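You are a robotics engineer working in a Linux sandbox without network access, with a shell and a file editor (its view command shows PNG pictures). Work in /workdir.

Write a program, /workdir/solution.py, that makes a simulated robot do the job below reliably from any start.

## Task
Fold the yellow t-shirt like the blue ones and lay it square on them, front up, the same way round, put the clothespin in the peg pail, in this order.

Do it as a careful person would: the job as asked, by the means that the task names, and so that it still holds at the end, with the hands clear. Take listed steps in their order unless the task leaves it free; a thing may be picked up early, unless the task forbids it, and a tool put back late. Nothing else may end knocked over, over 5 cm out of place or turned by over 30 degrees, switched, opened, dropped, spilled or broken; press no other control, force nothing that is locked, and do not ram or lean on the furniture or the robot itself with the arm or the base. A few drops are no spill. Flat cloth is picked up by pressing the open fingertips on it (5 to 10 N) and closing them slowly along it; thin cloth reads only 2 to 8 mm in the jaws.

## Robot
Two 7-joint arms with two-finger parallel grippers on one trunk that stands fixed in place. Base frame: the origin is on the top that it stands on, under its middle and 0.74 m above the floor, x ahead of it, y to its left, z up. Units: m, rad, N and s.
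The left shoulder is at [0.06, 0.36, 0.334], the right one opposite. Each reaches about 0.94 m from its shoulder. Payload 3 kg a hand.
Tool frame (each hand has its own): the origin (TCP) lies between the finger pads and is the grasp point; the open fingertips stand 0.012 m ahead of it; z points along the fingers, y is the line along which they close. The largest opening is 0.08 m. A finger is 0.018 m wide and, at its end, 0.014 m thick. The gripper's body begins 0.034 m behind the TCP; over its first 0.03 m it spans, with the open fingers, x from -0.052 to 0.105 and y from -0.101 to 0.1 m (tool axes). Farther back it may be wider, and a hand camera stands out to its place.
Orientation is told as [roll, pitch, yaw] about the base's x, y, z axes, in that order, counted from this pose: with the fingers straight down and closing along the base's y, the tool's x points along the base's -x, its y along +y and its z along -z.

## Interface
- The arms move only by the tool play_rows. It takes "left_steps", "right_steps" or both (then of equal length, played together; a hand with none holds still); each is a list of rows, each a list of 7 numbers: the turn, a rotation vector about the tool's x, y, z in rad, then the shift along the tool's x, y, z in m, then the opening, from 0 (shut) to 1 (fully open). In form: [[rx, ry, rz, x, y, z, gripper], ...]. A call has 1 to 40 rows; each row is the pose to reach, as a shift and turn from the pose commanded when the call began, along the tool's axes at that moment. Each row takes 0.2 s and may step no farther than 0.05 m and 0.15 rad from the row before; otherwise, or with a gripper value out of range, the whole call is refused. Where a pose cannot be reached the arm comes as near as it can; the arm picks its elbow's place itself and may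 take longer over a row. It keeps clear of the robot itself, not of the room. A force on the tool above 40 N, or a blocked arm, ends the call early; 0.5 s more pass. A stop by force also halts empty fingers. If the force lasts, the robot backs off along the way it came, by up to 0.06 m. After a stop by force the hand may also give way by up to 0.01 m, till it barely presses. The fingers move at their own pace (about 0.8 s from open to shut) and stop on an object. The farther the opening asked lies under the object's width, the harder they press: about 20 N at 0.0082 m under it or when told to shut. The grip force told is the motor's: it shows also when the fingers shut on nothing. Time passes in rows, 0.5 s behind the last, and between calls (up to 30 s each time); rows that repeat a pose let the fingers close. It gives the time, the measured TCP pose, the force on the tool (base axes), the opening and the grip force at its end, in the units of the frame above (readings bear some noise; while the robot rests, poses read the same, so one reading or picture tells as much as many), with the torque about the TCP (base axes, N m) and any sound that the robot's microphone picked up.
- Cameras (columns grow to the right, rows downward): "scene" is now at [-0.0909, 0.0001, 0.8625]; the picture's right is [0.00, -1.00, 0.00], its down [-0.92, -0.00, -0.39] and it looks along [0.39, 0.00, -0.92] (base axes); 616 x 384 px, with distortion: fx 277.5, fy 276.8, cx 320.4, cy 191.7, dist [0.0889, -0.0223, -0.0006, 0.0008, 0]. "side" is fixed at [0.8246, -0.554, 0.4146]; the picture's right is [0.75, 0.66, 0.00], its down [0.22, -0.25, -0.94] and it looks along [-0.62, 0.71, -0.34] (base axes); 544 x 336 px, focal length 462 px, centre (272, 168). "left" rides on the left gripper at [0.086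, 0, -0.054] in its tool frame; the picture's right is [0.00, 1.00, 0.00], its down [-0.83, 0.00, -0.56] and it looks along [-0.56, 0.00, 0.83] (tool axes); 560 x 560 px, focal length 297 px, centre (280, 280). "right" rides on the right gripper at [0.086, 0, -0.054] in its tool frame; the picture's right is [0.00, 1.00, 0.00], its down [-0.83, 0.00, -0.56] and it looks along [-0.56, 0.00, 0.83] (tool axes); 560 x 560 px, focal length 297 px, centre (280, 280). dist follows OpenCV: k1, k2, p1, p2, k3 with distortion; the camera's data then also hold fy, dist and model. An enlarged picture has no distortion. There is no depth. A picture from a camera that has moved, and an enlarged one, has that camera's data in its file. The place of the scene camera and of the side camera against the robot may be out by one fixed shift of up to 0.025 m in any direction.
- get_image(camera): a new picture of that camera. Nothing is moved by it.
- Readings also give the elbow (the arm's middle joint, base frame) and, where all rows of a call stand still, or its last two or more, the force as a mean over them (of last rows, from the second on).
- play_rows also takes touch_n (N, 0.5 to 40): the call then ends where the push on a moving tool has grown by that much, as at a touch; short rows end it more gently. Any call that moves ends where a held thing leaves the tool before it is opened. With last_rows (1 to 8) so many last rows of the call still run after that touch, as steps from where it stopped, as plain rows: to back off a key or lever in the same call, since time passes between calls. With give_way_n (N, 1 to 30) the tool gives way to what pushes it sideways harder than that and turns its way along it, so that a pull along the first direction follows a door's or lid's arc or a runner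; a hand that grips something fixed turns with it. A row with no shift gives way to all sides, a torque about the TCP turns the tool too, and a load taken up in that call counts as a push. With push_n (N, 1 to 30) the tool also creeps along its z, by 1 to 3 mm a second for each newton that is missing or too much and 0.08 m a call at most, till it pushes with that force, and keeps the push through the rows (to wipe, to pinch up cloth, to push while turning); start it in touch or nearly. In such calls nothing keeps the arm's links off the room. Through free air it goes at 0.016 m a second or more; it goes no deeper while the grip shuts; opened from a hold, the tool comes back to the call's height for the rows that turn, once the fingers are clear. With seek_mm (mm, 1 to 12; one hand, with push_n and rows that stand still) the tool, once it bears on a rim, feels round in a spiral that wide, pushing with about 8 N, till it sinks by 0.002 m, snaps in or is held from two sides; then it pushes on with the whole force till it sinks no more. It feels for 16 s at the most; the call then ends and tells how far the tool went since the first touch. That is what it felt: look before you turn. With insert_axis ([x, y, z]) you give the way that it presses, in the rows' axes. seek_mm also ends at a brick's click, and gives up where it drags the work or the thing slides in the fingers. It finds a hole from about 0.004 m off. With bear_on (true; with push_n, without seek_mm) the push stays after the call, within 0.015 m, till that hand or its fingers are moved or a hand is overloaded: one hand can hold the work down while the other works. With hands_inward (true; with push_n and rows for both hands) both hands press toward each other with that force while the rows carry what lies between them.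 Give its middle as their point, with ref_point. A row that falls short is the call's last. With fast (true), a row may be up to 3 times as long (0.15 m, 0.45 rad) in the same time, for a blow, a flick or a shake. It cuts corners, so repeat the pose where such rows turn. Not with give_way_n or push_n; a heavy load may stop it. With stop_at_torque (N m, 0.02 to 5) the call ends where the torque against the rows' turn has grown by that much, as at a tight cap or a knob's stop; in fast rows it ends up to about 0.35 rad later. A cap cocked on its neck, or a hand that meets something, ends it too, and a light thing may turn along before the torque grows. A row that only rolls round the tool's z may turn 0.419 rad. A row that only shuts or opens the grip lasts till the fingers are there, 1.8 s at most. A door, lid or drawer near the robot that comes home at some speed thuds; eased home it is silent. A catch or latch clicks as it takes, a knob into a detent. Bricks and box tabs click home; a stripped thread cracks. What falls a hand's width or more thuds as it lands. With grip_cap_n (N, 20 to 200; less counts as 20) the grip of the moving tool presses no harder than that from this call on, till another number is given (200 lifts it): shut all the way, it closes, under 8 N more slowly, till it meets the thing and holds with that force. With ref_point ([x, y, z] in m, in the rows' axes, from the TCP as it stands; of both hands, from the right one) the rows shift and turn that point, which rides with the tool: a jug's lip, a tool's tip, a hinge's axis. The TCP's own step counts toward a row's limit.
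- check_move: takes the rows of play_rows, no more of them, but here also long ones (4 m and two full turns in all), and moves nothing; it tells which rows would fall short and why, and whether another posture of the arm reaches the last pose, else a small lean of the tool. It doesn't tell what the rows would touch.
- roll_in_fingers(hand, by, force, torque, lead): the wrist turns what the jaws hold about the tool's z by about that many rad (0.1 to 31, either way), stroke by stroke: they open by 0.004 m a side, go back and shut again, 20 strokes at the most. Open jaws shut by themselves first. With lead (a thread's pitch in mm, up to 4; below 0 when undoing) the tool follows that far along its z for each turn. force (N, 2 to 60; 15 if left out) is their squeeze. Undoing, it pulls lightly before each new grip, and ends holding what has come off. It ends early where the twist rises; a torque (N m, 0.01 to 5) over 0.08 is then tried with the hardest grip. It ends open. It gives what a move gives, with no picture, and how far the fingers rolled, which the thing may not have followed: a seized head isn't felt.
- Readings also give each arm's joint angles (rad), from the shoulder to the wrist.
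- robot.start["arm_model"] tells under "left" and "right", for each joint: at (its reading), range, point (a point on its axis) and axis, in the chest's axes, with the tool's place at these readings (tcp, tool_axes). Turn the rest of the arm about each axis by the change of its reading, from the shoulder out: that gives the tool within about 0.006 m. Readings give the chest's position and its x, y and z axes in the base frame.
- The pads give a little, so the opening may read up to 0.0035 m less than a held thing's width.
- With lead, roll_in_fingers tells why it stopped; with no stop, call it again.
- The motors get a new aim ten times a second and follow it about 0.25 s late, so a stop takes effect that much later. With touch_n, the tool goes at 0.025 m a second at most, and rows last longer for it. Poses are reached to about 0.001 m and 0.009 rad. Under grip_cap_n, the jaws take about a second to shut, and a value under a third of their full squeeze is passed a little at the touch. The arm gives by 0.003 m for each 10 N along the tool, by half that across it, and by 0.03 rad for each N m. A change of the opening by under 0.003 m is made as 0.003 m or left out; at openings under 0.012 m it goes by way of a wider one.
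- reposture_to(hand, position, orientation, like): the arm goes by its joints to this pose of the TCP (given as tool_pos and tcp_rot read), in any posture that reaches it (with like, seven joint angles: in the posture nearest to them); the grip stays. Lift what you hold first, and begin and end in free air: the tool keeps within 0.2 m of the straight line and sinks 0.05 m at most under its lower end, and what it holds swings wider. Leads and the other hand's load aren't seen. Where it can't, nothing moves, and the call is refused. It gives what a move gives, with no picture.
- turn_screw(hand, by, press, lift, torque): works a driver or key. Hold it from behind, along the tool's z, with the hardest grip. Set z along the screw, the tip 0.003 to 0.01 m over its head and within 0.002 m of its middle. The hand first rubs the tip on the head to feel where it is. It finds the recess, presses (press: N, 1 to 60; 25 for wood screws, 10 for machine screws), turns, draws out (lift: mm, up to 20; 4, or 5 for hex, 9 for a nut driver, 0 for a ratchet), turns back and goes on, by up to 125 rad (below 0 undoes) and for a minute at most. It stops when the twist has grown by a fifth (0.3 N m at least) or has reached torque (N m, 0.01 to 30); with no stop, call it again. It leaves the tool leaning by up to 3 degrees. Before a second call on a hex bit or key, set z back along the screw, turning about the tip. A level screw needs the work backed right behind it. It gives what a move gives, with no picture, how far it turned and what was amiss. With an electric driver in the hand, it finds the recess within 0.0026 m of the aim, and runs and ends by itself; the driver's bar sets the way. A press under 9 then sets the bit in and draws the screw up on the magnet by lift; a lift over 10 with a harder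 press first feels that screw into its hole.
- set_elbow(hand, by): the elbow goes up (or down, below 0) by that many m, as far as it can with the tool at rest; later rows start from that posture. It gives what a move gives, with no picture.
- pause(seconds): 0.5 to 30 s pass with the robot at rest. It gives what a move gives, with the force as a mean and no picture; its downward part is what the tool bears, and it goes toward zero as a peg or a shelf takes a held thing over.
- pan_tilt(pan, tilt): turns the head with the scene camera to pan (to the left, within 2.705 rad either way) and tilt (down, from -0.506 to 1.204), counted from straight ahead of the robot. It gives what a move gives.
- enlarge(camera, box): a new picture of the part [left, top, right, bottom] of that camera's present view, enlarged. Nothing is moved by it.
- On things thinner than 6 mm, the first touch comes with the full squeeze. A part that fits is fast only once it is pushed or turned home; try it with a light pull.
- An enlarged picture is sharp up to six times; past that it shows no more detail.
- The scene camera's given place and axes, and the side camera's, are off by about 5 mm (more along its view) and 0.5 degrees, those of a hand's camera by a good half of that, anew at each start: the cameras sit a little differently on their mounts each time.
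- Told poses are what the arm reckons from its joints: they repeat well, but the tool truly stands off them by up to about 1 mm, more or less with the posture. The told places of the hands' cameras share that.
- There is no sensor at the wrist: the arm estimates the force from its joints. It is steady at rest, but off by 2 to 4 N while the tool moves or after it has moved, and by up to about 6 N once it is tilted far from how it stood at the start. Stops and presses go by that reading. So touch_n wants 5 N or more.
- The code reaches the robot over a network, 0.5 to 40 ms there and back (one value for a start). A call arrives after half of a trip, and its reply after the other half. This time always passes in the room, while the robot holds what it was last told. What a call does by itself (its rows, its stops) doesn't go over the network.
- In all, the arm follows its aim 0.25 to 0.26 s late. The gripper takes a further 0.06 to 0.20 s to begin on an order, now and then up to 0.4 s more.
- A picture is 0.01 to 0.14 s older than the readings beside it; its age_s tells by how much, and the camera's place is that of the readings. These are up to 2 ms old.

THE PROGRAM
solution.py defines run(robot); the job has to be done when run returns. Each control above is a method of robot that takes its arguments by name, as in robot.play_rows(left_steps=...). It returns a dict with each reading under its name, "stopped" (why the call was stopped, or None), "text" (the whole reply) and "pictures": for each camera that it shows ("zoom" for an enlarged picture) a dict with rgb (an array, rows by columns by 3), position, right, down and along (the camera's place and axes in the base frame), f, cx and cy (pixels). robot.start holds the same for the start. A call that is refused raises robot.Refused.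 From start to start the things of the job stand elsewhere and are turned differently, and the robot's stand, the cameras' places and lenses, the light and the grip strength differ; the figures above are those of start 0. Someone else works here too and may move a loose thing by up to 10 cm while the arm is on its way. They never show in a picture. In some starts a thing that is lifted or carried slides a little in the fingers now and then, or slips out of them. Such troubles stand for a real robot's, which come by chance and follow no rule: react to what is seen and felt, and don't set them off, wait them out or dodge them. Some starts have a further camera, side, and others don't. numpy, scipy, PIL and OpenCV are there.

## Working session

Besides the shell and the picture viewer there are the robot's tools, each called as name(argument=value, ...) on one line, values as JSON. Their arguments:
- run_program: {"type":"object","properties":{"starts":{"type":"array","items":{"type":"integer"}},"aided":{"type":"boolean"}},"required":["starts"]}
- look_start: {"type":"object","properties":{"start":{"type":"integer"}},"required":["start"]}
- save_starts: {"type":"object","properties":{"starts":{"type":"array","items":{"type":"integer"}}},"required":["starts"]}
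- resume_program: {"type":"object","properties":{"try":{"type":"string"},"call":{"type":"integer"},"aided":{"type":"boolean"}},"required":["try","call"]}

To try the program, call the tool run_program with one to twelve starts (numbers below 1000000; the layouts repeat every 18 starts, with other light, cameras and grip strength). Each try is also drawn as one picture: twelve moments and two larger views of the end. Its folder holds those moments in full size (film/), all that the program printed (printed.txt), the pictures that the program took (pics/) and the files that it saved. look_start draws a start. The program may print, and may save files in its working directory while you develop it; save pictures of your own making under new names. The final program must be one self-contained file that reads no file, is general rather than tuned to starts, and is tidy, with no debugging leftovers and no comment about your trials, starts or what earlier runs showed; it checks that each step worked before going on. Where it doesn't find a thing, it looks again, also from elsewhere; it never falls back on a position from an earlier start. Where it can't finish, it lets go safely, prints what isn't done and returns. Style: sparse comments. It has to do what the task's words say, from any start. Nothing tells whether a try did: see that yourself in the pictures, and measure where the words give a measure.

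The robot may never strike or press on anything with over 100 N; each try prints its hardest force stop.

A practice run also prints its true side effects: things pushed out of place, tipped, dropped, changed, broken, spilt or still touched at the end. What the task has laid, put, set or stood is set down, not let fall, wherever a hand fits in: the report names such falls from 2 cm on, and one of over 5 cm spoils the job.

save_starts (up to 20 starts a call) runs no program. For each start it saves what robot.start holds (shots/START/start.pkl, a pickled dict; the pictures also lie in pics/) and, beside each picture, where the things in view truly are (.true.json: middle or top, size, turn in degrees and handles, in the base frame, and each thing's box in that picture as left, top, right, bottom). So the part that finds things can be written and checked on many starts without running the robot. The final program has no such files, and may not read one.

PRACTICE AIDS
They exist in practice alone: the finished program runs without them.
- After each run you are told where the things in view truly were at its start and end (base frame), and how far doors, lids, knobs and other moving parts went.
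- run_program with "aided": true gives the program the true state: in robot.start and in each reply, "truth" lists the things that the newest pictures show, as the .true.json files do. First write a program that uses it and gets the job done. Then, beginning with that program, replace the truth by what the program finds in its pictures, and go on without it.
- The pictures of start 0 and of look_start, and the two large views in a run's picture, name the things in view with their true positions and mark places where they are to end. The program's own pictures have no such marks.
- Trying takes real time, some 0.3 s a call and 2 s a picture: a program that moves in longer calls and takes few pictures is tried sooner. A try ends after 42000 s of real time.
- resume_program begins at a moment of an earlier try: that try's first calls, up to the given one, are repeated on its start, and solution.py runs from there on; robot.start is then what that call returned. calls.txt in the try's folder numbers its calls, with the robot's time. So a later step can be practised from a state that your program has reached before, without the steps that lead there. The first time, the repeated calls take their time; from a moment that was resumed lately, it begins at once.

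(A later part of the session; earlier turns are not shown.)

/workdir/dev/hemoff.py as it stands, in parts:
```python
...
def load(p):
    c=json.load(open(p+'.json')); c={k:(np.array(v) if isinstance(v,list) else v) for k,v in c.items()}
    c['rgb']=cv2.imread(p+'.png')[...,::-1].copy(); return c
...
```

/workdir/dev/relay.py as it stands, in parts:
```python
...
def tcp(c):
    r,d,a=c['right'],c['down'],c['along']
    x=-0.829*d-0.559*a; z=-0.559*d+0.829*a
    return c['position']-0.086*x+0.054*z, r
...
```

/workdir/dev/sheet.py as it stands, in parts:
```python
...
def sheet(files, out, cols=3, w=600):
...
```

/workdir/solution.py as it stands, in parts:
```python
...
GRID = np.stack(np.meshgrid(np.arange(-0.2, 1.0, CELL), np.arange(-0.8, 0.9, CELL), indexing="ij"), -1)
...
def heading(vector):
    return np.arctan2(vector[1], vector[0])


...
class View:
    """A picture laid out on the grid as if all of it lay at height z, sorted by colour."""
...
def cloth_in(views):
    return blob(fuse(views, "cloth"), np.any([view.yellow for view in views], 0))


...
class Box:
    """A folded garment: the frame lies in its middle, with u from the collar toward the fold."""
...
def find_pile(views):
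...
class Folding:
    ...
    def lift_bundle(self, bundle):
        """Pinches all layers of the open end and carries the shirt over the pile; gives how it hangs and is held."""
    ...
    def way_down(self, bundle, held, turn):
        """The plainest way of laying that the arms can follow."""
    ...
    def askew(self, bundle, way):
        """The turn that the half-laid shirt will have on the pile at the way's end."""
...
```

```bash
cd /workdir; sed -n 700,860p solution.py; cat dev/relay.py
```

```text
        with suppress(*arms.errors):
            arms.go([shifted(arms.poses(), 0, 0.034)] * 2)
        arms.home()


# The shirt

STANCES = (0.07, 0.28), (0.074, 0.31), (0.078, 0.34), (0.082, 0.37)  # half the hands' distance, and their lean apart
LIFT_TILTS = -0.4, -0.3, -0.55, 0.0
COLLAR_LANDS = 0.05  # this far inside the hem; the opening fingers draw it out flush
PLEAT = 0.064  # of the folded shirt's end, gathered between the fingers
LAY_AHEAD = 0.004, 0.005, 0.03  # along, across and turn: what the shirt gives back as it settles
OPEN_SINGLE = (0, 0, 0.016), (0.012, 0.003, 0.032), (0.027, 0.02, 0.032)
OPEN_COLLAR = (0, 0, 0.02), (0.012, 0.003, 0.02), (0.035, 0.008, 0.02), (0.04, 0.03, 0.02)
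OPEN_BUNDLE = (0, 0, 0.022), (0.02, 0.003, 0.052), (0.046, 0.02, 0.052)


def smoothing(inward):
    """Stages that go back over the edge and spread the fingers there, which flattens what the pinch has left."""
    stages = ((0.05, 0.05, 0.02), (0, 0.05, 0.012), (0, 0.0025, 0.012),
              (0.012, 0.0025, 0.04), (0.03, 0.0025, 0.078), (0.034, 0.03, 0.078))
    return tuple((ahead - inward, up, opening) for ahead, up, opening in stages)


def corner(points, direction):
    """Where the points reach farthest in the direction."""
    if not len(points):
        raise Failed("the cloth's corner is not where it should be")
    reach = points @ direction
    return points[reach > reach.max() - 0.003 * np.linalg.norm(direction)].mean(0)


def side_by_side(frame, u, w, z, lean, tilt=0.0, opening=0.0):
    """Both hands closing along u and leaning apart; a tilt above 0 lowers the finger that is ahead."""
    left, right = (frame.at(*place) for place in np.broadcast(u, w, z))
    poses = pair(left, right, frame.angle + np.pi / 2, (-lean, -lean), opening)
    poses[:, 3] = np.multiply(tilt, (-1, 1))
    return poses


class Folding:
    def __init__(self, arms, room):
        self.arms, self.room, self.misses, self.square = arms, room, 0, False
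        self.doubted = np.zeros(GRID.shape[:2], bool)

    def first_reached(self, plans):
        """The first plan whose way, its first item, both arms can follow; failing that, one that they can begin."""
        tried = []
        for plan in plans:
            if self.arms.reaches(plan[0]):
                return plan
            tried.append(plan)
        return next((plan for plan in tried if self.arms.reaches(plan[0][:1])), tried[0])

    def approach(self, poses):
        self.arms.visit(within_reach(shifted(poses, 0.16 * UP), 0.3, least=0.29))

    def take(self, poses, mask, z, thickness=(ONE_LAYER, ONE_LAYER), force=7, drift=(0, 0)):
        """Comes down on the cloth, if it still lies as the mask has it, and pinches it with both hands."""
        arms = self.arms
        arms.go([within_reach(shifted(poses, up * UP), 0, least=least) for up, least in ((0.09, 0.28), (0.05, 0.26))])
        # Thick cloth strays more when seen at a slant; a second look that finds the same outline settles it.
        settled = area(mask ^ self.doubted) <= 0.1 * area(mask)
        if not settled and stray_area(mask, arms.views(z), "yellow") > 0.0002 + 0.06 * z:
            self.doubted = mask
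            raise Failed("the shirt seems to have been moved")
        arms.go([shifted(poses, height * UP) for height in (0.025, 0.008, 0)], slack=0.01)
        arms.pinch(min(force + 2, 10) if self.misses else force, np.append(drift, 0))
        if not all(arms.holds(hand, least) for hand, least in zip(HANDS, thickness)):
            self.misses += 1
            raise Failed("a hand didn't get hold of the shirt")
        self.misses = 0

    def release(self, outward, stages):
        """Lets go of the laid cloth; if that is cut short, the next look judges how it lies."""
        try:
            self.arms.let_go(outward, stages)
        except self.arms.errors:
            self.room.withdraw()

    def ends(self, shoulder, hem, axis=None, pitch=(0.0, 0.0), opening=0.0):
        """Poses for the hand at the shoulder and the hand at the hem."""
        axis = None if axis is None else axis + (np.pi if self.order == 1 else 0)
        poses = pair(*[shoulder, hem][::self.order], axis, pitch[::self.order], opening)
        return np.array([leaned(hand, pose) for hand, pose in zip(HANDS, poses)])

    def look_along(self, w, z):
        axis = self.strip.angle + (np.pi if self.order == 1 else 0)
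        return self.arms.look(self.strip.at(self.length / 2, w), axis, z)

    def turn_over(self):
        """Lifts the shirt by one fold line, so that this side falls to its back, and lays it front down."""
        arms, room = self.arms, self.room
        shirt, mask, free = room.survey()
        strip, side, self.order = choose_place(shirt, free, room.obstacles(), clearance(room.pile.mask))
        self.strip, self.side, self.length = strip, side, shirt.length
        top = edge(shirt.points, 0, -1, side * HALF - 0.006, side * HALF + 0.006) + 0.02
        bottom = shirt.length - 0.02
        grasp = self.ends(shirt.frame.at(top, side * HALF, 0.019), shirt.frame.at(bottom, side * HALF, 0.019),
                          pitch=(0.15, 0.0), opening=0.036)
        grasp[:, 2] += 0.004 * np.abs(grasp[:, 4])
        self.approach(grasp)
        # Front and back aren't joined at the hem, so both have to be in the pinch.
        self.take(grasp, mask, 0.003, (ONE_LAYER, TWO_LAYERS if self.misses < 2 else ONE_LAYER)[::self.order])

        def over(near, far, z):
            slack = bottom - top - np.sqrt((bottom - top) ** 2 - (near - far) ** 2)
            return self.ends(strip.at(top, side * near, z), strip.at(bottom - slack, side * far, z),
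                             pitch=grasp[::self.order, 4])

        held, inward = arms.poses(), np.append(-side * 0.02 * shirt.frame.axes[1], 0)
        arms.go([within_reach(shifted(held, inward + up * UP), near)
                 for up, near in ((0.08, 0.25), (0.22, 0.3), (0.365, 0.31))], step=0.04)
        arms.go(swing(arms.poses(), over(shirt.span + 0.015, shirt.half + 0.04, 0.375)), step=0.04)
        arms.go([over(shirt.span - 0.03, shirt.half + 0.04, 0.325), over(shirt.half + 0.025, shirt.half + 0.025, 0.28),
                 over(shirt.half - 0.025, shirt.half - 0.025, 0.24)], step=0.025)
        arms.go([over(0.02 - HALF, 0.02 - HALF, 0.045), over(-HALF - 0.005, -HALF - 0.005, 0.023)], step=0.03)
        self.release(-side * strip.axes[1], OPEN_SINGLE)

    def fold_side(self):
        """Folds the other side and its sleeve over onto the back."""
        arms, side, length = self.arms, self.side, self.length
        views = self.look_along(side * 0.04, 0.003)
        mask, strip = cloth_in(views), self.strip
        if not 0.095 < area(mask) < 0.14 or min(area(view.red & mask) for view in views) > 0.001:
            raise Failed("the shirt doesn't lie front down with one side folded in")
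        for _ in range(2):
            line = border(strip.local(GRID[mask]), 1, -side, 0.05, length - 0.03)
            strip = strip.moved(length / 2, np.median(line[:, 1]) + side * HALF, slope(line, 1)).moved(-length / 2, 0)
        self.strip = strip
        inner = strip.local(GRID[inset(mask, 0.02)])
        sleeve = corner(inner[inner[:, 0] < 0.35 * length], np.array([0.15, side]))
        hem = corner(inner[inner[:, 0] > 0.85 * length], np.array([1, side]))
        grasp = self.ends(strip.at(*sleeve, 0.019), strip.at(*hem, 0.019), strip.angle, opening=0.034)
        self.approach(grasp)
        self.take(grasp, mask, 0.003)

        def at(point, turn):
            radius = side * point[1] - HALF
            reach = radius * np.cos(turn) + 0.012 * turn / np.pi
            return strip.at(point[0], side * (HALF + reach), 0.017 + 0.7 * radius * np.sin(turn) + 0.008 * turn / np.pi)

        arms.go([self.ends(at(sleeve, turn), at(hem, turn), strip.angle, grasp[::self.order, 4])
                 for turn in np.linspace(0, np.pi, 9)[1:]], step=0.03)
        self.release(-side * strip.axes[1], OPEN_SINGLE)

    def fold_half(self):
        """Folds the collar's half onto the hem's."""
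        arms = self.arms
        views = self.look_along(0, 0.005)
        mask, frame = cloth_in(views), self.strip.moved(self.length / 2, 0, np.pi)
        for _ in range(2):
            sides = [border(frame.local(GRID[mask]), 1, sign, -0.18, 0.18) for sign in (1, -1)]
            frame = frame.moved(0, *np.mean([(np.median(side[:, 1]), slope(side, 1)) for side in sides], 0))
        points = frame.local(GRID[mask])
        if not 0.75 < area(mask) / (2 * HALF * self.length) < 1.2:
            raise Failed("the shirt's sides aren't folded in")
        ends = points[:, 0].max(), points[:, 0].min()
        upper, lower = (np.mean([edge(points, 1, sign, low, low + 0.04) for sign in (1, -1)])
                        for low in (ends[0] - 0.07, ends[1] + 0.02))
        deeper = 0.005 * min(self.misses, 2)
import sys, glob, types, json, numpy as np, cv2, cam as C
from replaylay import load
def tcp(c):
    r,d,a=c['right'],c['down'],c['along']
    x=-0.829*d-0.559*a; z=-0.559*d+0.829*a
    return c['position']-0.086*x+0.054*z, r
def replay(run,s):
    d=f'../runs/{run}_start{s}'
    src=open(d+'/solution.py').read().replace('        ways = [way for way, far in zip','        LOG.append(tries[np.flatnonzero(beyond < beyond.min() + 0.003)[0]])\n        ways = [way for way, far in zip').replace("        if not middles:","        MID.append((middles,weights))\n        if not middles:")
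    M={'LOG':[],'MID':[]}; exec(compile(src,'s','exec'),M); m=types.SimpleNamespace(**M)
    P=[p[:-4] for p in sorted(glob.glob(d+'/pics/*.png')) if '000_' not in p]
    k=next(i for i,p in enumerate(P) if 'scene' in p and int(p.split('/')[-1][:3])>50)
    cams=[load(p) for p in P[:k]]
    pairs=[cams[i:i+2] for i in range(k-2,0,-2)][::-1]
    b=C.truth(int(s)%18)['pile']; f=m.Frame(b['centre'],np.radians(b['yaw']-90))
    idx=[i for i,pr in enumerate(pairs[:-1]) if min(c['position'][2] for c in pr)>0.38 and np.linalg.norm((pr[0]['position']+pr[1]['position'])[:2]/2-f.origin)<0.17]
    j=[i for i in idx if i>=5 and i+5<len(pairs)][-1]
    pile=m.find_pile([m.View(c,m.PILE_TOP-0.004) for c in pairs[j]])
    mask=m.cloth_in([m.View(c,0.01) for c in pairs[j+1]])
    l,r=(c['position'] for c in pairs[j+2])
    bundle=m.Box(mask,m.heading(l-r)-np.pi/2)
    arms=types.SimpleNamespace(reaches=lambda *a:True,go=lambda way,**k:None)
    room=types.SimpleNamespace(pile=pile,heights=lambda:np.zeros(m.GRID.shape[:2]))
    job=m.Folding(arms,room); job.approach=lambda p:None; job.take=lambda p,*a,**k:None; job.check_layers=lambda *a:None
    held=job.lift_bundle(bundle); turn=0; out=[]
    views=[m.View(c,m.PILE_TOP-0.004) for c in pairs[j+4]]
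    refound=m.stray_area(pile.mask,views,'blue')>0.00035
    if refound: room.pile=m.find_pile(views)
    for pr in pairs[j+5:-1]:
        way=job.way_down(bundle,held,turn); arms.views=lambda z:[m.View(c,z) for c in pr]; e=job.askew(bundle,way)
        miss=max(np.linalg.norm(tcp(c)[0]-p[:3]) for c,p in zip(pr,way[3]))
        out.append('turn %+.1f %s mid %s w %s err %+.1f miss %.0f'%(np.degrees(turn),M['LOG'][-1],(1000*np.array(M['MID'][-1][0])).round(),np.round(M['MID'][-1][1],2),np.degrees(e),1000*miss)); turn-=0.8*e
    box=m.Box(m.cloth_in([m.View(c,0.054) for c in pairs[-1]]),f.angle); g=room.pile.frame
    print(s,'L%d'%(int(s)%18),'stance',held[1],'pile err',(1000*f.local(g.origin)).round(),'refound'*int(refound),'|',' ; '.join(out),'| hands w %.0f'%(1000*g.local(way[-1]).mean(0)[1]),'final',(1000*g.local(box.frame.origin)).round(),'%+.1f'%np.degrees(m.wrap(box.frame.angle-g.angle)))
    return m,g,pairs[j+4:]
if __name__=='__main__':
    rows=[]
    for spec in sys.argv[1:]:
        run,ss=spec.split(':')
        for s in ss.split(','):
            m,g,pairs=replay(run,s); T=[]
            for pr in pairs[:-1][-3:]:
                for c in pr:
                    im=c['rgb'][...,::-1].copy()
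                    q=m.project(c,np.array([g.at(a*0.106,b*0.093,0.046) for a,b in ((1,1),(1,-1),(-1,-1),(-1,1))]))
                    if q.min()>-9: cv2.polylines(im,[q.astype(np.int32)],True,(0,0,255),1)
                    T.append(cv2.resize(im[:480],(300,257),interpolation=cv2.INTER_AREA))
            T+=[T[0]*0]*(6-len(T)); im=np.hstack(T); cv2.putText(im,s,(5,22),0,0.8,(0,255,255),2); rows.append(im)
    cv2.imwrite('../pics/sheet.png',np.vstack(rows))
```

```bash
cd /workdir; ls runs/061_start299/film; python - <<'E'
import json,glob
for f in sorted(glob.glob('runs/061_start299/pics/1[0-3]*.json'))+sorted(glob.glob('runs/061_start299/pics/09*.json')):
    d=json.load(open(f)); print(f.split('/')[-1], {k:(v if not isinstance(v,list) else [round(x,3) for x in v]) for k,v in d.items() if k in('position','along','time')})
E
```

```text
00_0s.png
01_11s.png
02_25s.png
03_45s.png
04_69s.png
05_93s.png
06_115s.png
07_135s.png
08_164s.png
09_200s.png
10_223s.png
11_254s.png
102_left.json {'position': [0.767, 0.553, 0.175], 'along': [-0.326, -0.733, -0.597]}
103_right.json {'position': [0.618, 0.234, 0.117], 'along': [0.551, 0.827, -0.115]}
108_left.json {'position': [0.733, 0.567, 0.176], 'along': [-0.178, -0.783, -0.596]}
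109_right.json {'position': [0.641, 0.228, 0.116], 'along': [0.461, 0.881, -0.107]}
124_left.json {'position': [0.734, 0.57, 0.406], 'along': [-0.232, -0.509, -0.829]}
125_right.json {'position': [0.535, 0.12, 0.403], 'along': [0.228, 0.514, -0.827]}
132_left.json {'position': [0.196, 0.15, 0.405], 'along': [0.359, -0.435, -0.826]}
133_right.json {'position': [0.509, -0.23, 0.403], 'along': [-0.357, 0.438, -0.825]}
093_left.json {'position': [0.225, 0.083, 0.127], 'along': [0.748, -0.398, -0.531]}
094_right.json {'position': [0.448, -0.188, 0.126], 'along': [-0.25, 0.804, -0.539]}
097_left.json {'position': [0.827, 0.507, 0.286], 'along': [-0.226, -0.777, -0.587]}
098_right.json {'position': [0.681, 0.189, 0.231], 'along': [0.647, 0.758, -0.075]}
```

```bash
cd /workdir/dev; cat > r299.py <<'E'
import sys, glob, types, numpy as np, cv2, cam as C
from replaylay import load
from relay import tcp
run,s=sys.argv[1:3]
d=f'../runs/{run}_start{s}'
src=open(d+'/solution.py').read().replace('        ways = [way for way, far in zip','        LOG.append([(tries[i],round(1000*beyond[i],1)) for i in np.flatnonzero(beyond < beyond.min() + 0.003)[:3]])\n        ways = [way for way, far in zip').replace("        if not middles:","        MID.append((middles,weights))\n        if not middles:")
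M={'LOG':[],'MID':[]}; exec(compile(src,'s','exec'),M); m=types.SimpleNamespace(**M)
P=[p[:-4] for p in sorted(glob.glob(d+'/pics/*.png')) if '000_' not in p and 'scene' not in p]
cams=[load(p) for p in P]
pairs=[cams[i:i+2] for i in range(0,len(cams)-1,2)]
for i,pr in enumerate(pairs): print(i,P[2*i][-8:],[tcp(c)[0].round(3) for c in pr])
j=int(sys.argv[3])
pile=m.find_pile([m.View(c,m.PILE_TOP-0.004) for c in pairs[j]])
mask=m.cloth_in([m.View(c,0.01) for c in pairs[j+1]])
l,r=(c['position'] for c in pairs[j+2])
bundle=m.Box(mask,m.heading(l-r)-np.pi/2)
arms=types.SimpleNamespace(reaches=lambda *a:True,go=lambda way,**k:None)
room=types.SimpleNamespace(pile=pile,heights=lambda:np.zeros(m.GRID.shape[:2]))
job=m.Folding(arms,room); job.approach=lambda p:None; job.take=lambda p,*a,**k:None; job.check_layers=lambda *a:None
held=job.lift_bundle(bundle); turn=0
print(held,bundle.length,bundle.width)
np.set_printoptions(precision=3,suppress=True,linewidth=200)
T=[]
for pr in pairs[j+5:j+7]:
    way=job.way_down(bundle,held,turn); arms.views=lambda z:[m.View(c,z) for c in pr]; e=job.askew(bundle,way)
    print('turn',np.degrees(turn),M['LOG'][-1],M['MID'][-1],'err',np.degrees(e)); print(way.reshape(len(way),-1))
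    turn-=0.8*e
    T+= [c['rgb'][...,::-1] for c in pr]
way=job.way_down(bundle,held,turn); print('turn',np.degrees(turn),M['LOG'][-1]); print(way.reshape(len(way),-1))
cv2.imwrite('../pics/sheet.png',np.vstack([np.hstack(T[:2]),np.hstack(T[2:])]))
E
python r299.py 061 299 6
```

```text
0 007_left [array([0.358, 0.278, 0.35 ]), array([ 0.358, -0.042,  0.349])]
1 013_left [array([0.133, 0.126, 0.073]), array([ 0.439, -0.124,  0.068])]
2 030_left [array([0.526, 0.172, 0.351]), array([ 0.283, -0.032,  0.349])]
3 035_left [array([0.389, 0.272, 0.07 ]), array([0.204, 0.006, 0.068])]
4 047_left [array([0.566, 0.126, 0.351]), array([ 0.323, -0.081,  0.349])]
5 054_left [array([0.544, 0.21 , 0.073]), array([0.63 , 0.099, 0.072])]
6 069_left [array([0.69 , 0.498, 0.351]), array([0.565, 0.203, 0.348])]
7 078_left [array([0.247, 0.075, 0.352]), array([ 0.455, -0.167,  0.35 ])]
8 085_left [array([ 0.244, -0.028,  0.075]), array([ 0.342, -0.148,  0.074])]
9 093_left [array([0.303, 0.021, 0.109]), array([ 0.402, -0.099,  0.108])]
10 097_left [array([0.795, 0.413, 0.265]), array([0.735, 0.268, 0.264])]
11 102_left [array([0.727, 0.462, 0.152]), array([0.667, 0.318, 0.146])]
12 108_left [array([0.71 , 0.47 , 0.154]), array([0.679, 0.317, 0.146])]
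13 124_left [array([0.699, 0.491, 0.352]), array([0.57 , 0.199, 0.349])]
14 132_left [array([0.25 , 0.084, 0.351]), array([ 0.454, -0.163,  0.35 ])]
15 140_left [array([0.699, 0.491, 0.351]), array([0.57 , 0.198, 0.351])]
16 148_left [array([0.25 , 0.083, 0.352]), array([ 0.454, -0.163,  0.35 ])]
17 155_left [array([0.699, 0.492, 0.351]), array([0.57 , 0.198, 0.349])]
18 163_left [array([0.249, 0.086, 0.351]), array([ 0.454, -0.162,  0.35 ])]
(np.float64(0.16573689511817125), 0.078, 0.34) 0.21489993229559967 0.17690617993190155
turn 0.0 [((0.2, 0.004, 0), np.float64(1.7)), ((0.2, 0.008, 0), np.float64(0.0)), ((0.3, 0.004, 0), np.float64(1.0))] ([np.float64(-0.039559397058576154), np.float64(-0.02367426763345762)], [np.float64(0.4818698291846335), np.float64(0.4112651922712587)]) err -14.74211351819791Traceback (most recent call last):
  File "/workdir/dev/r299.py", line 26, in <module>
    print('turn',np.degrees(turn),M['LOG'][-1],M['MID'][-1],'err',np.degrees(e)); print(way.reshape(len(way),-1))
                                                                                        ^^^^^^^^^^^
AttributeError: 'list' object has no attribute 'reshape'
```

```bash
cd /workdir/dev; sed -i 's/way.reshape(len(way),-1)/np.reshape(way,(len(way),-1))/g' r299.py; python r299.py 061 299 6 | tail -24
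```

```text
17 155_left [array([0.699, 0.492, 0.351]), array([0.57 , 0.198, 0.349])]
18 163_left [array([0.249, 0.086, 0.351]), array([ 0.454, -0.162,  0.35 ])]
(np.float64(0.16573689511817125), 0.078, 0.34) 0.21489993229559967 0.17690617993190155
turn 0.0 [((0.2, 0.004, 0), np.float64(1.7)), ((0.2, 0.008, 0), np.float64(0.0)), ((0.3, 0.004, 0), np.float64(1.0))] ([np.float64(-0.039559397058576154), np.float64(-0.02367426763345762)], [np.float64(0.4818698291846335), np.float64(0.4112651922712587)]) err -14.74211351819791
[[ 0.825  0.384  0.3    0.3   -0.34  -2.155  0.     0.741  0.256  0.262 -0.1   -0.85   0.987  0.   ]
 [ 0.825  0.384  0.252  0.2   -0.34  -2.155  0.     0.741  0.256  0.221 -0.2   -0.85   0.987  0.   ]
 [ 0.79   0.418  0.219 -0.    -0.34  -2.095  0.     0.717  0.282  0.2   -0.2   -0.85   1.047  0.   ]
 [ 0.728  0.462  0.15  -0.    -0.34  -1.989  0.     0.667  0.319  0.147 -0.2   -0.85   1.152  0.   ]
 [ 0.678  0.485  0.092 -0.    -0.34  -1.955  0.     0.619  0.341  0.092 -0.1   -0.816  1.187  0.   ]
 [ 0.662  0.492  0.07  -0.    -0.34  -1.955  0.     0.604  0.347  0.07  -0.1   -0.816  1.187  0.   ]]
turn 11.793690814558328 [((0.3, 0.016, 0), np.float64(13.2)), ((0.3, 0.016, 0.008), np.float64(14.1)), ((0.3, 0.016, 0.016), np.float64(15.1))] ([np.float64(-0.039559397058576154), np.float64(-0.013131222185083377)], [np.float64(0.4262467214125293), np.float64(0.4533593884500535)]) err -6.255391224925965
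[[ 0.816  0.385  0.315  0.2   -0.34  -2.049  0.     0.748  0.253  0.258 -0.3   -0.85   1.092  0.   ]
 [ 0.823  0.391  0.264  0.2   -0.34  -2.049  0.     0.755  0.259  0.217 -0.3   -0.85   1.092  0.   ]
 [ 0.783  0.428  0.227 -0.    -0.34  -1.959  0.     0.732  0.284  0.199 -0.3   -0.85   1.182  0.   ]
 [ 0.71   0.47   0.152 -0.    -0.34  -1.801  0.     0.679  0.317  0.147 -0.3   -0.85   1.341  0.   ]
 [ 0.656  0.484  0.092 -0.    -0.34  -1.749  0.     0.628  0.33   0.092 -0.2   -0.748  1.392  0.   ]
 [ 0.639  0.487  0.07  -0.    -0.34  -1.749  0.     0.612  0.333  0.07  -0.2   -0.68   1.392  0.   ]]
turn 16.798003794499103 [((0.3, 0.016, 0), np.float64(28.9)), ((0.3, 0.016, 0.008), np.float64(28.9)), ((0.3, 0.016, 0.016), np.float64(28.9))]
[[ 0.805  0.392  0.315  0.2   -0.34  -1.962  0.     0.749  0.254  0.258 -0.4   -0.85   1.18   0.   ]
 [ 0.824  0.409  0.264  0.1   -0.34  -1.962  0.     0.768  0.271  0.217 -0.3   -0.85   1.18   0.   ]
 [ 0.781  0.442  0.227 -0.    -0.34  -1.872  0.     0.742  0.294  0.199 -0.4   -0.85   1.27   0.   ]
 [ 0.705  0.477  0.152 -0.    -0.34  -1.713  0.     0.687  0.322  0.147 -0.4   -0.816  1.428  0.   ]
 [ 0.649  0.486  0.092 -0.    -0.34  -1.662  0.     0.635  0.331  0.092 -0.3   -0.816  1.48   0.   ]
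 [ 0.632  0.488  0.07  -0.    -0.34  -1.662  0.     0.618  0.332  0.07  -0.3   -0.731  1.48   0.   ]]
```

View /workdir/pics/sheet.png

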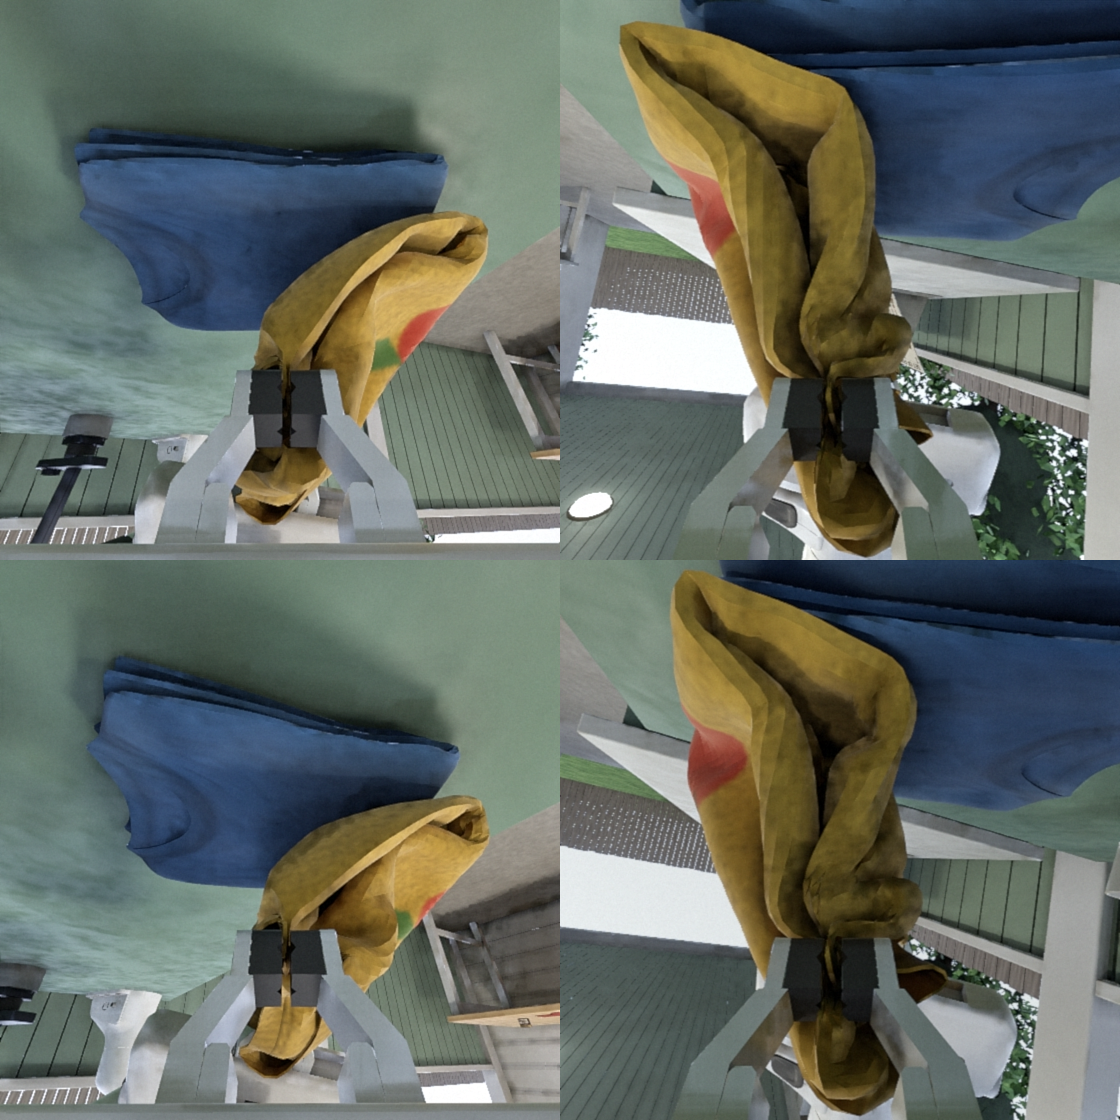

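```bash
cd /workdir/dev; python relay.py 061:281,317,335,353,371,389,407,277,295,313,331 2>&1 | cut -c1-420; cp ../pics/sheet.png ../pics/relay.png; python verify.py 061 281 317 335 353 371 389 407 277 295 313 331 2>&1 | tail -14
```

```text
281 L11 stance 0.078 pile err [ 4. -2.]  | turn +0.0 (0.2, 0.008, 0) mid [-13.  -1.] w [0.59 0.34] err -1.9 miss 2 ; turn +1.6 (0.2, 0.012, 0) mid [-15.  -5.] w [0.58 0.38] err -1.2 miss 1 | hands w -8 final [-5. -7.] +0.3
317 L11 stance 0.078 pile err [-0. -7.]  | turn +0.0 (0.2, 0, 0) mid [-14. -11.] w [0.55 0.38] err -7.7 miss 2 ; turn +6.2 (0.3, 0.008, 0) mid [-13.  -6.] w [0.53 0.38] err -2.6 miss 2 ; turn +8.3 (0.3, 0.012, 0) mid [-13.  -6.] w [0.52 0.39] err -0.8 miss 2 | hands w -8 final [-10.  -7.] +0.5
335 L11 stance 0.078 pile err [ 3. -3.]  | turn +0.0 (0.2, 0.004, 0) mid [-8. -9.] w [0.59 0.36] err -3.7 miss 2 ; turn +3.0 (0.2, 0.012, 0) mid [-8. -9.] w [0.59 0.37] err +0.0 miss 4 | hands w -8 final [-11.  -7.] -2.3
353 L11 stance 0.078 pile err [ 0. -4.]  | turn +0.0 (0.2, 0.004, 0) mid [-30.  -5.] w [0.51 0.36] err -9.0 miss 2 ; turn +7.2 (0.3, 0.012, 0) mid [-26.  25.] w [0.5  0.28] err +0.4 miss 2 | hands w -8 final [ 0. -6.] +2.9
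371 L11 stance 0.078 pile err [ 3. -8.]  | turn +0.0 (0.2, 0, 0) mid [-4.  1.] w [0.61 0.37] err -2.5 miss 3 ; turn +2.0 (0.3, 0, 0) mid [-3.  4.] w [0.61 0.37] err -1.6 miss 2 | hands w 3 final [-4. -1.] +0.1
389 L11 stance 0.078 pile err [-0. -8.]  | turn +0.0 (0.2, 0, 0) mid [-3. -3.] w [0.59 0.35] err -3.2 miss 2 ; turn +2.5 (0.2, 0.008, 0) mid [-7. -5.] w [0.58 0.39] err -1.1 miss 2 | hands w -4 final [ 1. -6.] -0.5
407 L11 stance 0.078 pile err [ 3. -6.]  | turn +0.0 (0.2, 0.004, 0) mid [5. 6.] w [0.67 0.36] err +2.8 miss 2 ; turn -2.2 (0.2, 0, 0) mid [4. 5.] w [0.68 0.35] err +0.4 miss 2 | hands w 3 final [-1.  4.] +3.4
277 L7 stance 0.078 pile err [-1. -5.]  | turn +0.0 (0, 0.004, 0) mid [-9. -7.] w [0.57 0.52] err -3.6 miss 1 ; turn +2.8 (0.1, 0, 0) mid [5. 7.] w [0.6  0.46] err +1.3 miss 2 | hands w 3 final [-5.  8.] +1.7
295 L7 stance 0.078 pile err [ 6. -8.]  | turn +0.0 (0, 0, 0) mid [-2.  3.] w [0.58 0.48] err -1.4 miss 2 | hands w 3 final [3. 4.] +0.6
313 L7 stance 0.07 pile err [ 0. -7.]  | turn +0.0 (0.1, 0, 0) mid [-2.  1.] w [0.67 0.48] err -2.0 miss 1 ; turn +1.6 (0.1, 0, 0) mid [1. 3.] w [0.65 0.47] err -0.7 miss 1 | hands w 3 final [-4.  6.] -0.5
331 L7 stance 0.078 pile err [-2. -3.]  | turn +0.0 (0, 0.004, 0) mid [-8. 10.] w [0.57 0.42] err +0.2 miss 2 | hands w -1 final [-4.  2.] -0.5
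281 size diff -0.016 -0.008 edges collar -0.007 fold -0.008 sides -0.014 +0.005 turn -0.1 out 0.010
317 size diff -0.020 -0.014 edges collar -0.000 fold -0.019 sides -0.021 +0.007 turn -0.2 out 0.013
335 size diff -0.019 -0.007 edges collar -0.001 fold -0.018 sides -0.014 +0.007 turn -2.6 out 0.015
353 size diff -0.015 -0.005 edges collar -0.008 fold -0.007 sides -0.013 +0.008 turn +2.4 out 0.010
371 size diff -0.008 -0.012 edges collar -0.003 fold -0.005 sides -0.015 +0.004 turn -0.6 out 0.007
389 size diff -0.015 -0.012 edges collar -0.009 fold -0.006 sides -0.020 +0.008 turn -0.6 out 0.014
407 size diff -0.024 +0.003 edges collar -0.014 fold -0.010 sides +0.000 +0.003 turn +2.6 out 0.015
277 size diff -0.015 -0.005 edges collar -0.002 fold -0.013 sides +0.000 -0.005 turn +1.5 out 0.008
295 size diff -0.015 -0.010 edges collar -0.017 fold +0.002 sides -0.009 -0.001 turn +0.3 out 0.003
313 size diff -0.014 -0.013 edges collar -0.003 fold -0.011 sides -0.008 -0.005 turn -0.7 out 0.004
331 size diff -0.019 -0.005 edges collar -0.002 fold -0.016 sides -0.003 -0.002 turn -0.6 out 0.003
```

View /workdir/pics/sheet.png

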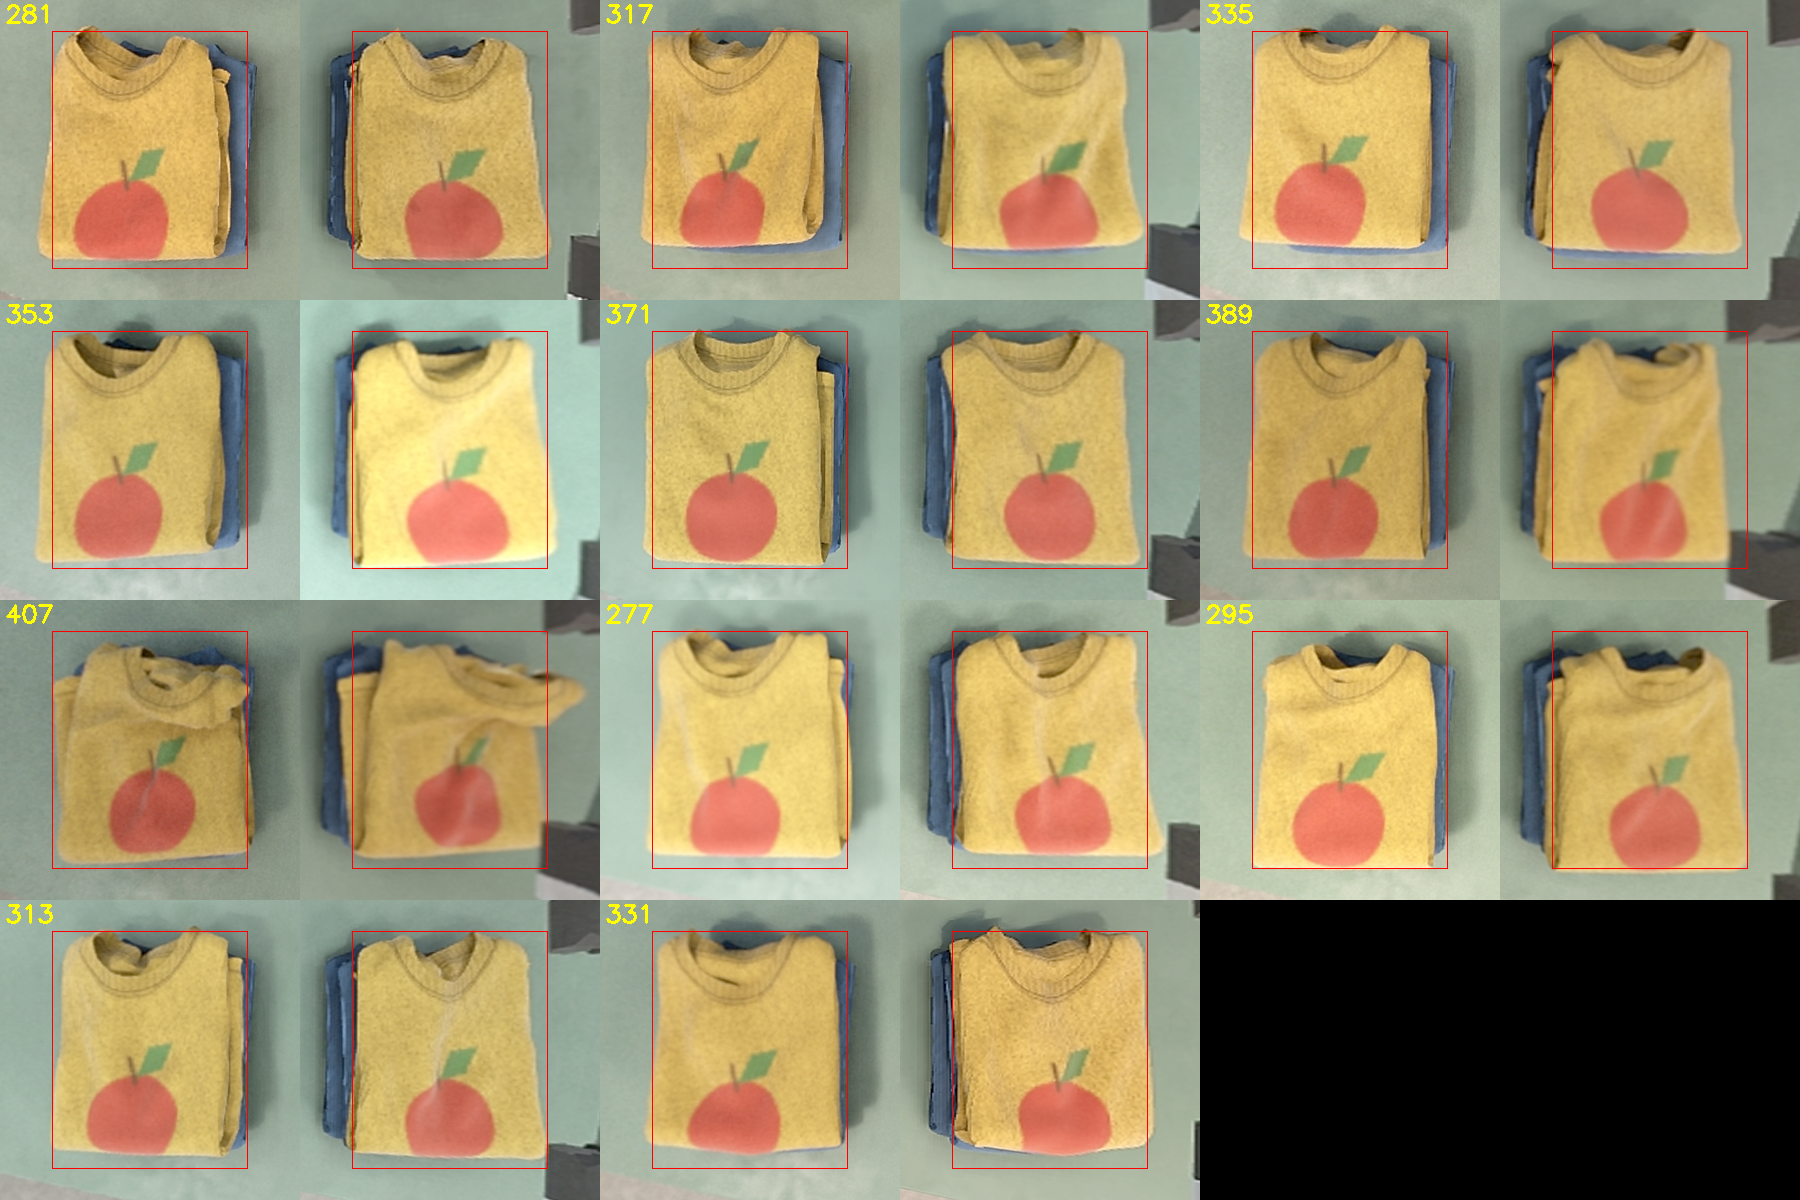

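```bash
cd /workdir; sed -n 72,112p runs/061_start407/calls.txt | tr '\n' ';'; echo; echo; sed -n 72,105p runs/061_start281/calls.txt | tr '\n' ';'; ls runs/061_start407/film; cd dev; python - <<'E'
import glob,cv2,numpy as np
P=[p for p in sorted(glob.glob('../runs/061_start407/pics/*.png')) if 'scene' not in p and '000_' not in p]
print([p.split('/')[-1] for p in P])
E
```

```text
72 140.5 s play_rows;73 140.5 s get_image;74 140.7 s get_image;75 142.7 s check_move;76 146.3 s play_rows;77 146.3 s get_image;78 146.5 s get_image;79 150.0 s play_rows;80 151.5 s check_move;81 154.3 s play_rows;82 154.3 s get_image;83 154.6 s get_image;84 156.7 s play_rows;85 156.7 s check_move;86 160.4 s play_rows;87 160.5 s check_move;88 163.1 s play_rows;89 163.2 s get_image;90 163.3 s get_image;91 168.5 s play_rows;92 168.5 s get_image;93 168.6 s get_image;94 168.6 s get_image;95 175.2 s reposture_to;96 179.9 s reposture_to;97 181.9 s reposture_to;98 183.0 s check_move;99 188.3 s play_rows;100 188.3 s get_image;101 188.7 s check_move;102 189.8 s play_rows;103 191.2 s play_rows;104 192.3 s play_rows;105 193.7 s play_rows;106 195.3 s play_rows;107 196.5 s play_rows;108 197.9 s reposture_to;109 199.8 s reposture_to;110 206.8 s play_rows;111 206.8 s get_image;112 206.8 s get_image;

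72 135.4 s get_image;73 135.6 s get_image;74 137.7 s play_rows;75 142.9 s play_rows;76 143.0 s get_image;77 143.2 s get_image;78 145.1 s check_move;79 148.4 s play_rows;80 148.5 s get_image;81 148.7 s get_image;82 151.4 s play_rows;83 153.0 s check_move;84 156.7 s play_rows;85 156.7 s get_image;86 156.9 s get_image;87 159.0 s play_rows;88 159.1 s check_move;89 167.6 s play_rows;90 167.6 s check_move;91 170.8 s play_rows;92 170.8 s get_image;93 170.9 s get_image;94 176.7 s play_rows;95 176.7 s get_image;96 176.7 s get_image;97 176.8 s get_image;98 183.9 s reposture_to;99 188.6 s reposture_to;100 190.0 s reposture_to;101 191.1 s check_move;102 196.4 s play_rows;103 196.4 s get_image;104 196.8 s check_move;105 197.9 s play_rows;00_0s.png
01_24s.png
02_39s.png
03_57s.png
04_73s.png
05_104s.png
06_122s.png
07_150s.png
08_169s.png
09_207s.png
10_219s.png
11_251s.png
['005_left.png', '006_right.png', '011_left.png', '012_right.png', '028_left.png', '029_right.png', '034_left.png', '035_right.png', '045_left.png', '046_right.png', '052_left.png', '053_right.png', '063_left.png', '064_right.png', '072_left.png', '073_right.png', '078_left.png', '079_right.png', '085_left.png', '086_right.png', '090_left.png', '091_right.png', '094_left.png', '095_right.png', '100_left.png', '101_right.png', '108_left.png', '109_right.png', '112_left.png', '113_right.png', '120_left.png', '134_left.png', '135_right.png', '142_left.png', '152_left.png', '159_left.png']
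```

```bash
cd /workdir/dev; python - <<'E'
import glob,cv2,numpy as np
d='../runs/061_start407/pics/'
n=['072_left','073_right','085_left','086_right','090_left','091_right','094_left','095_right','100_left','101_right','108_left','109_right']
T=[cv2.resize(cv2.imread(d+x+'.png'),(400,400),interpolation=cv2.INTER_AREA) for x in n]
for t,x in zip(T,n): cv2.putText(t,x,(5,20),0,0.6,(0,255,255),2)
cv2.imwrite('../pics/sheet.png',np.vstack([np.hstack(T[i:i+4]) for i in (0,4,8)]))
E
```

```text
(no output)
```

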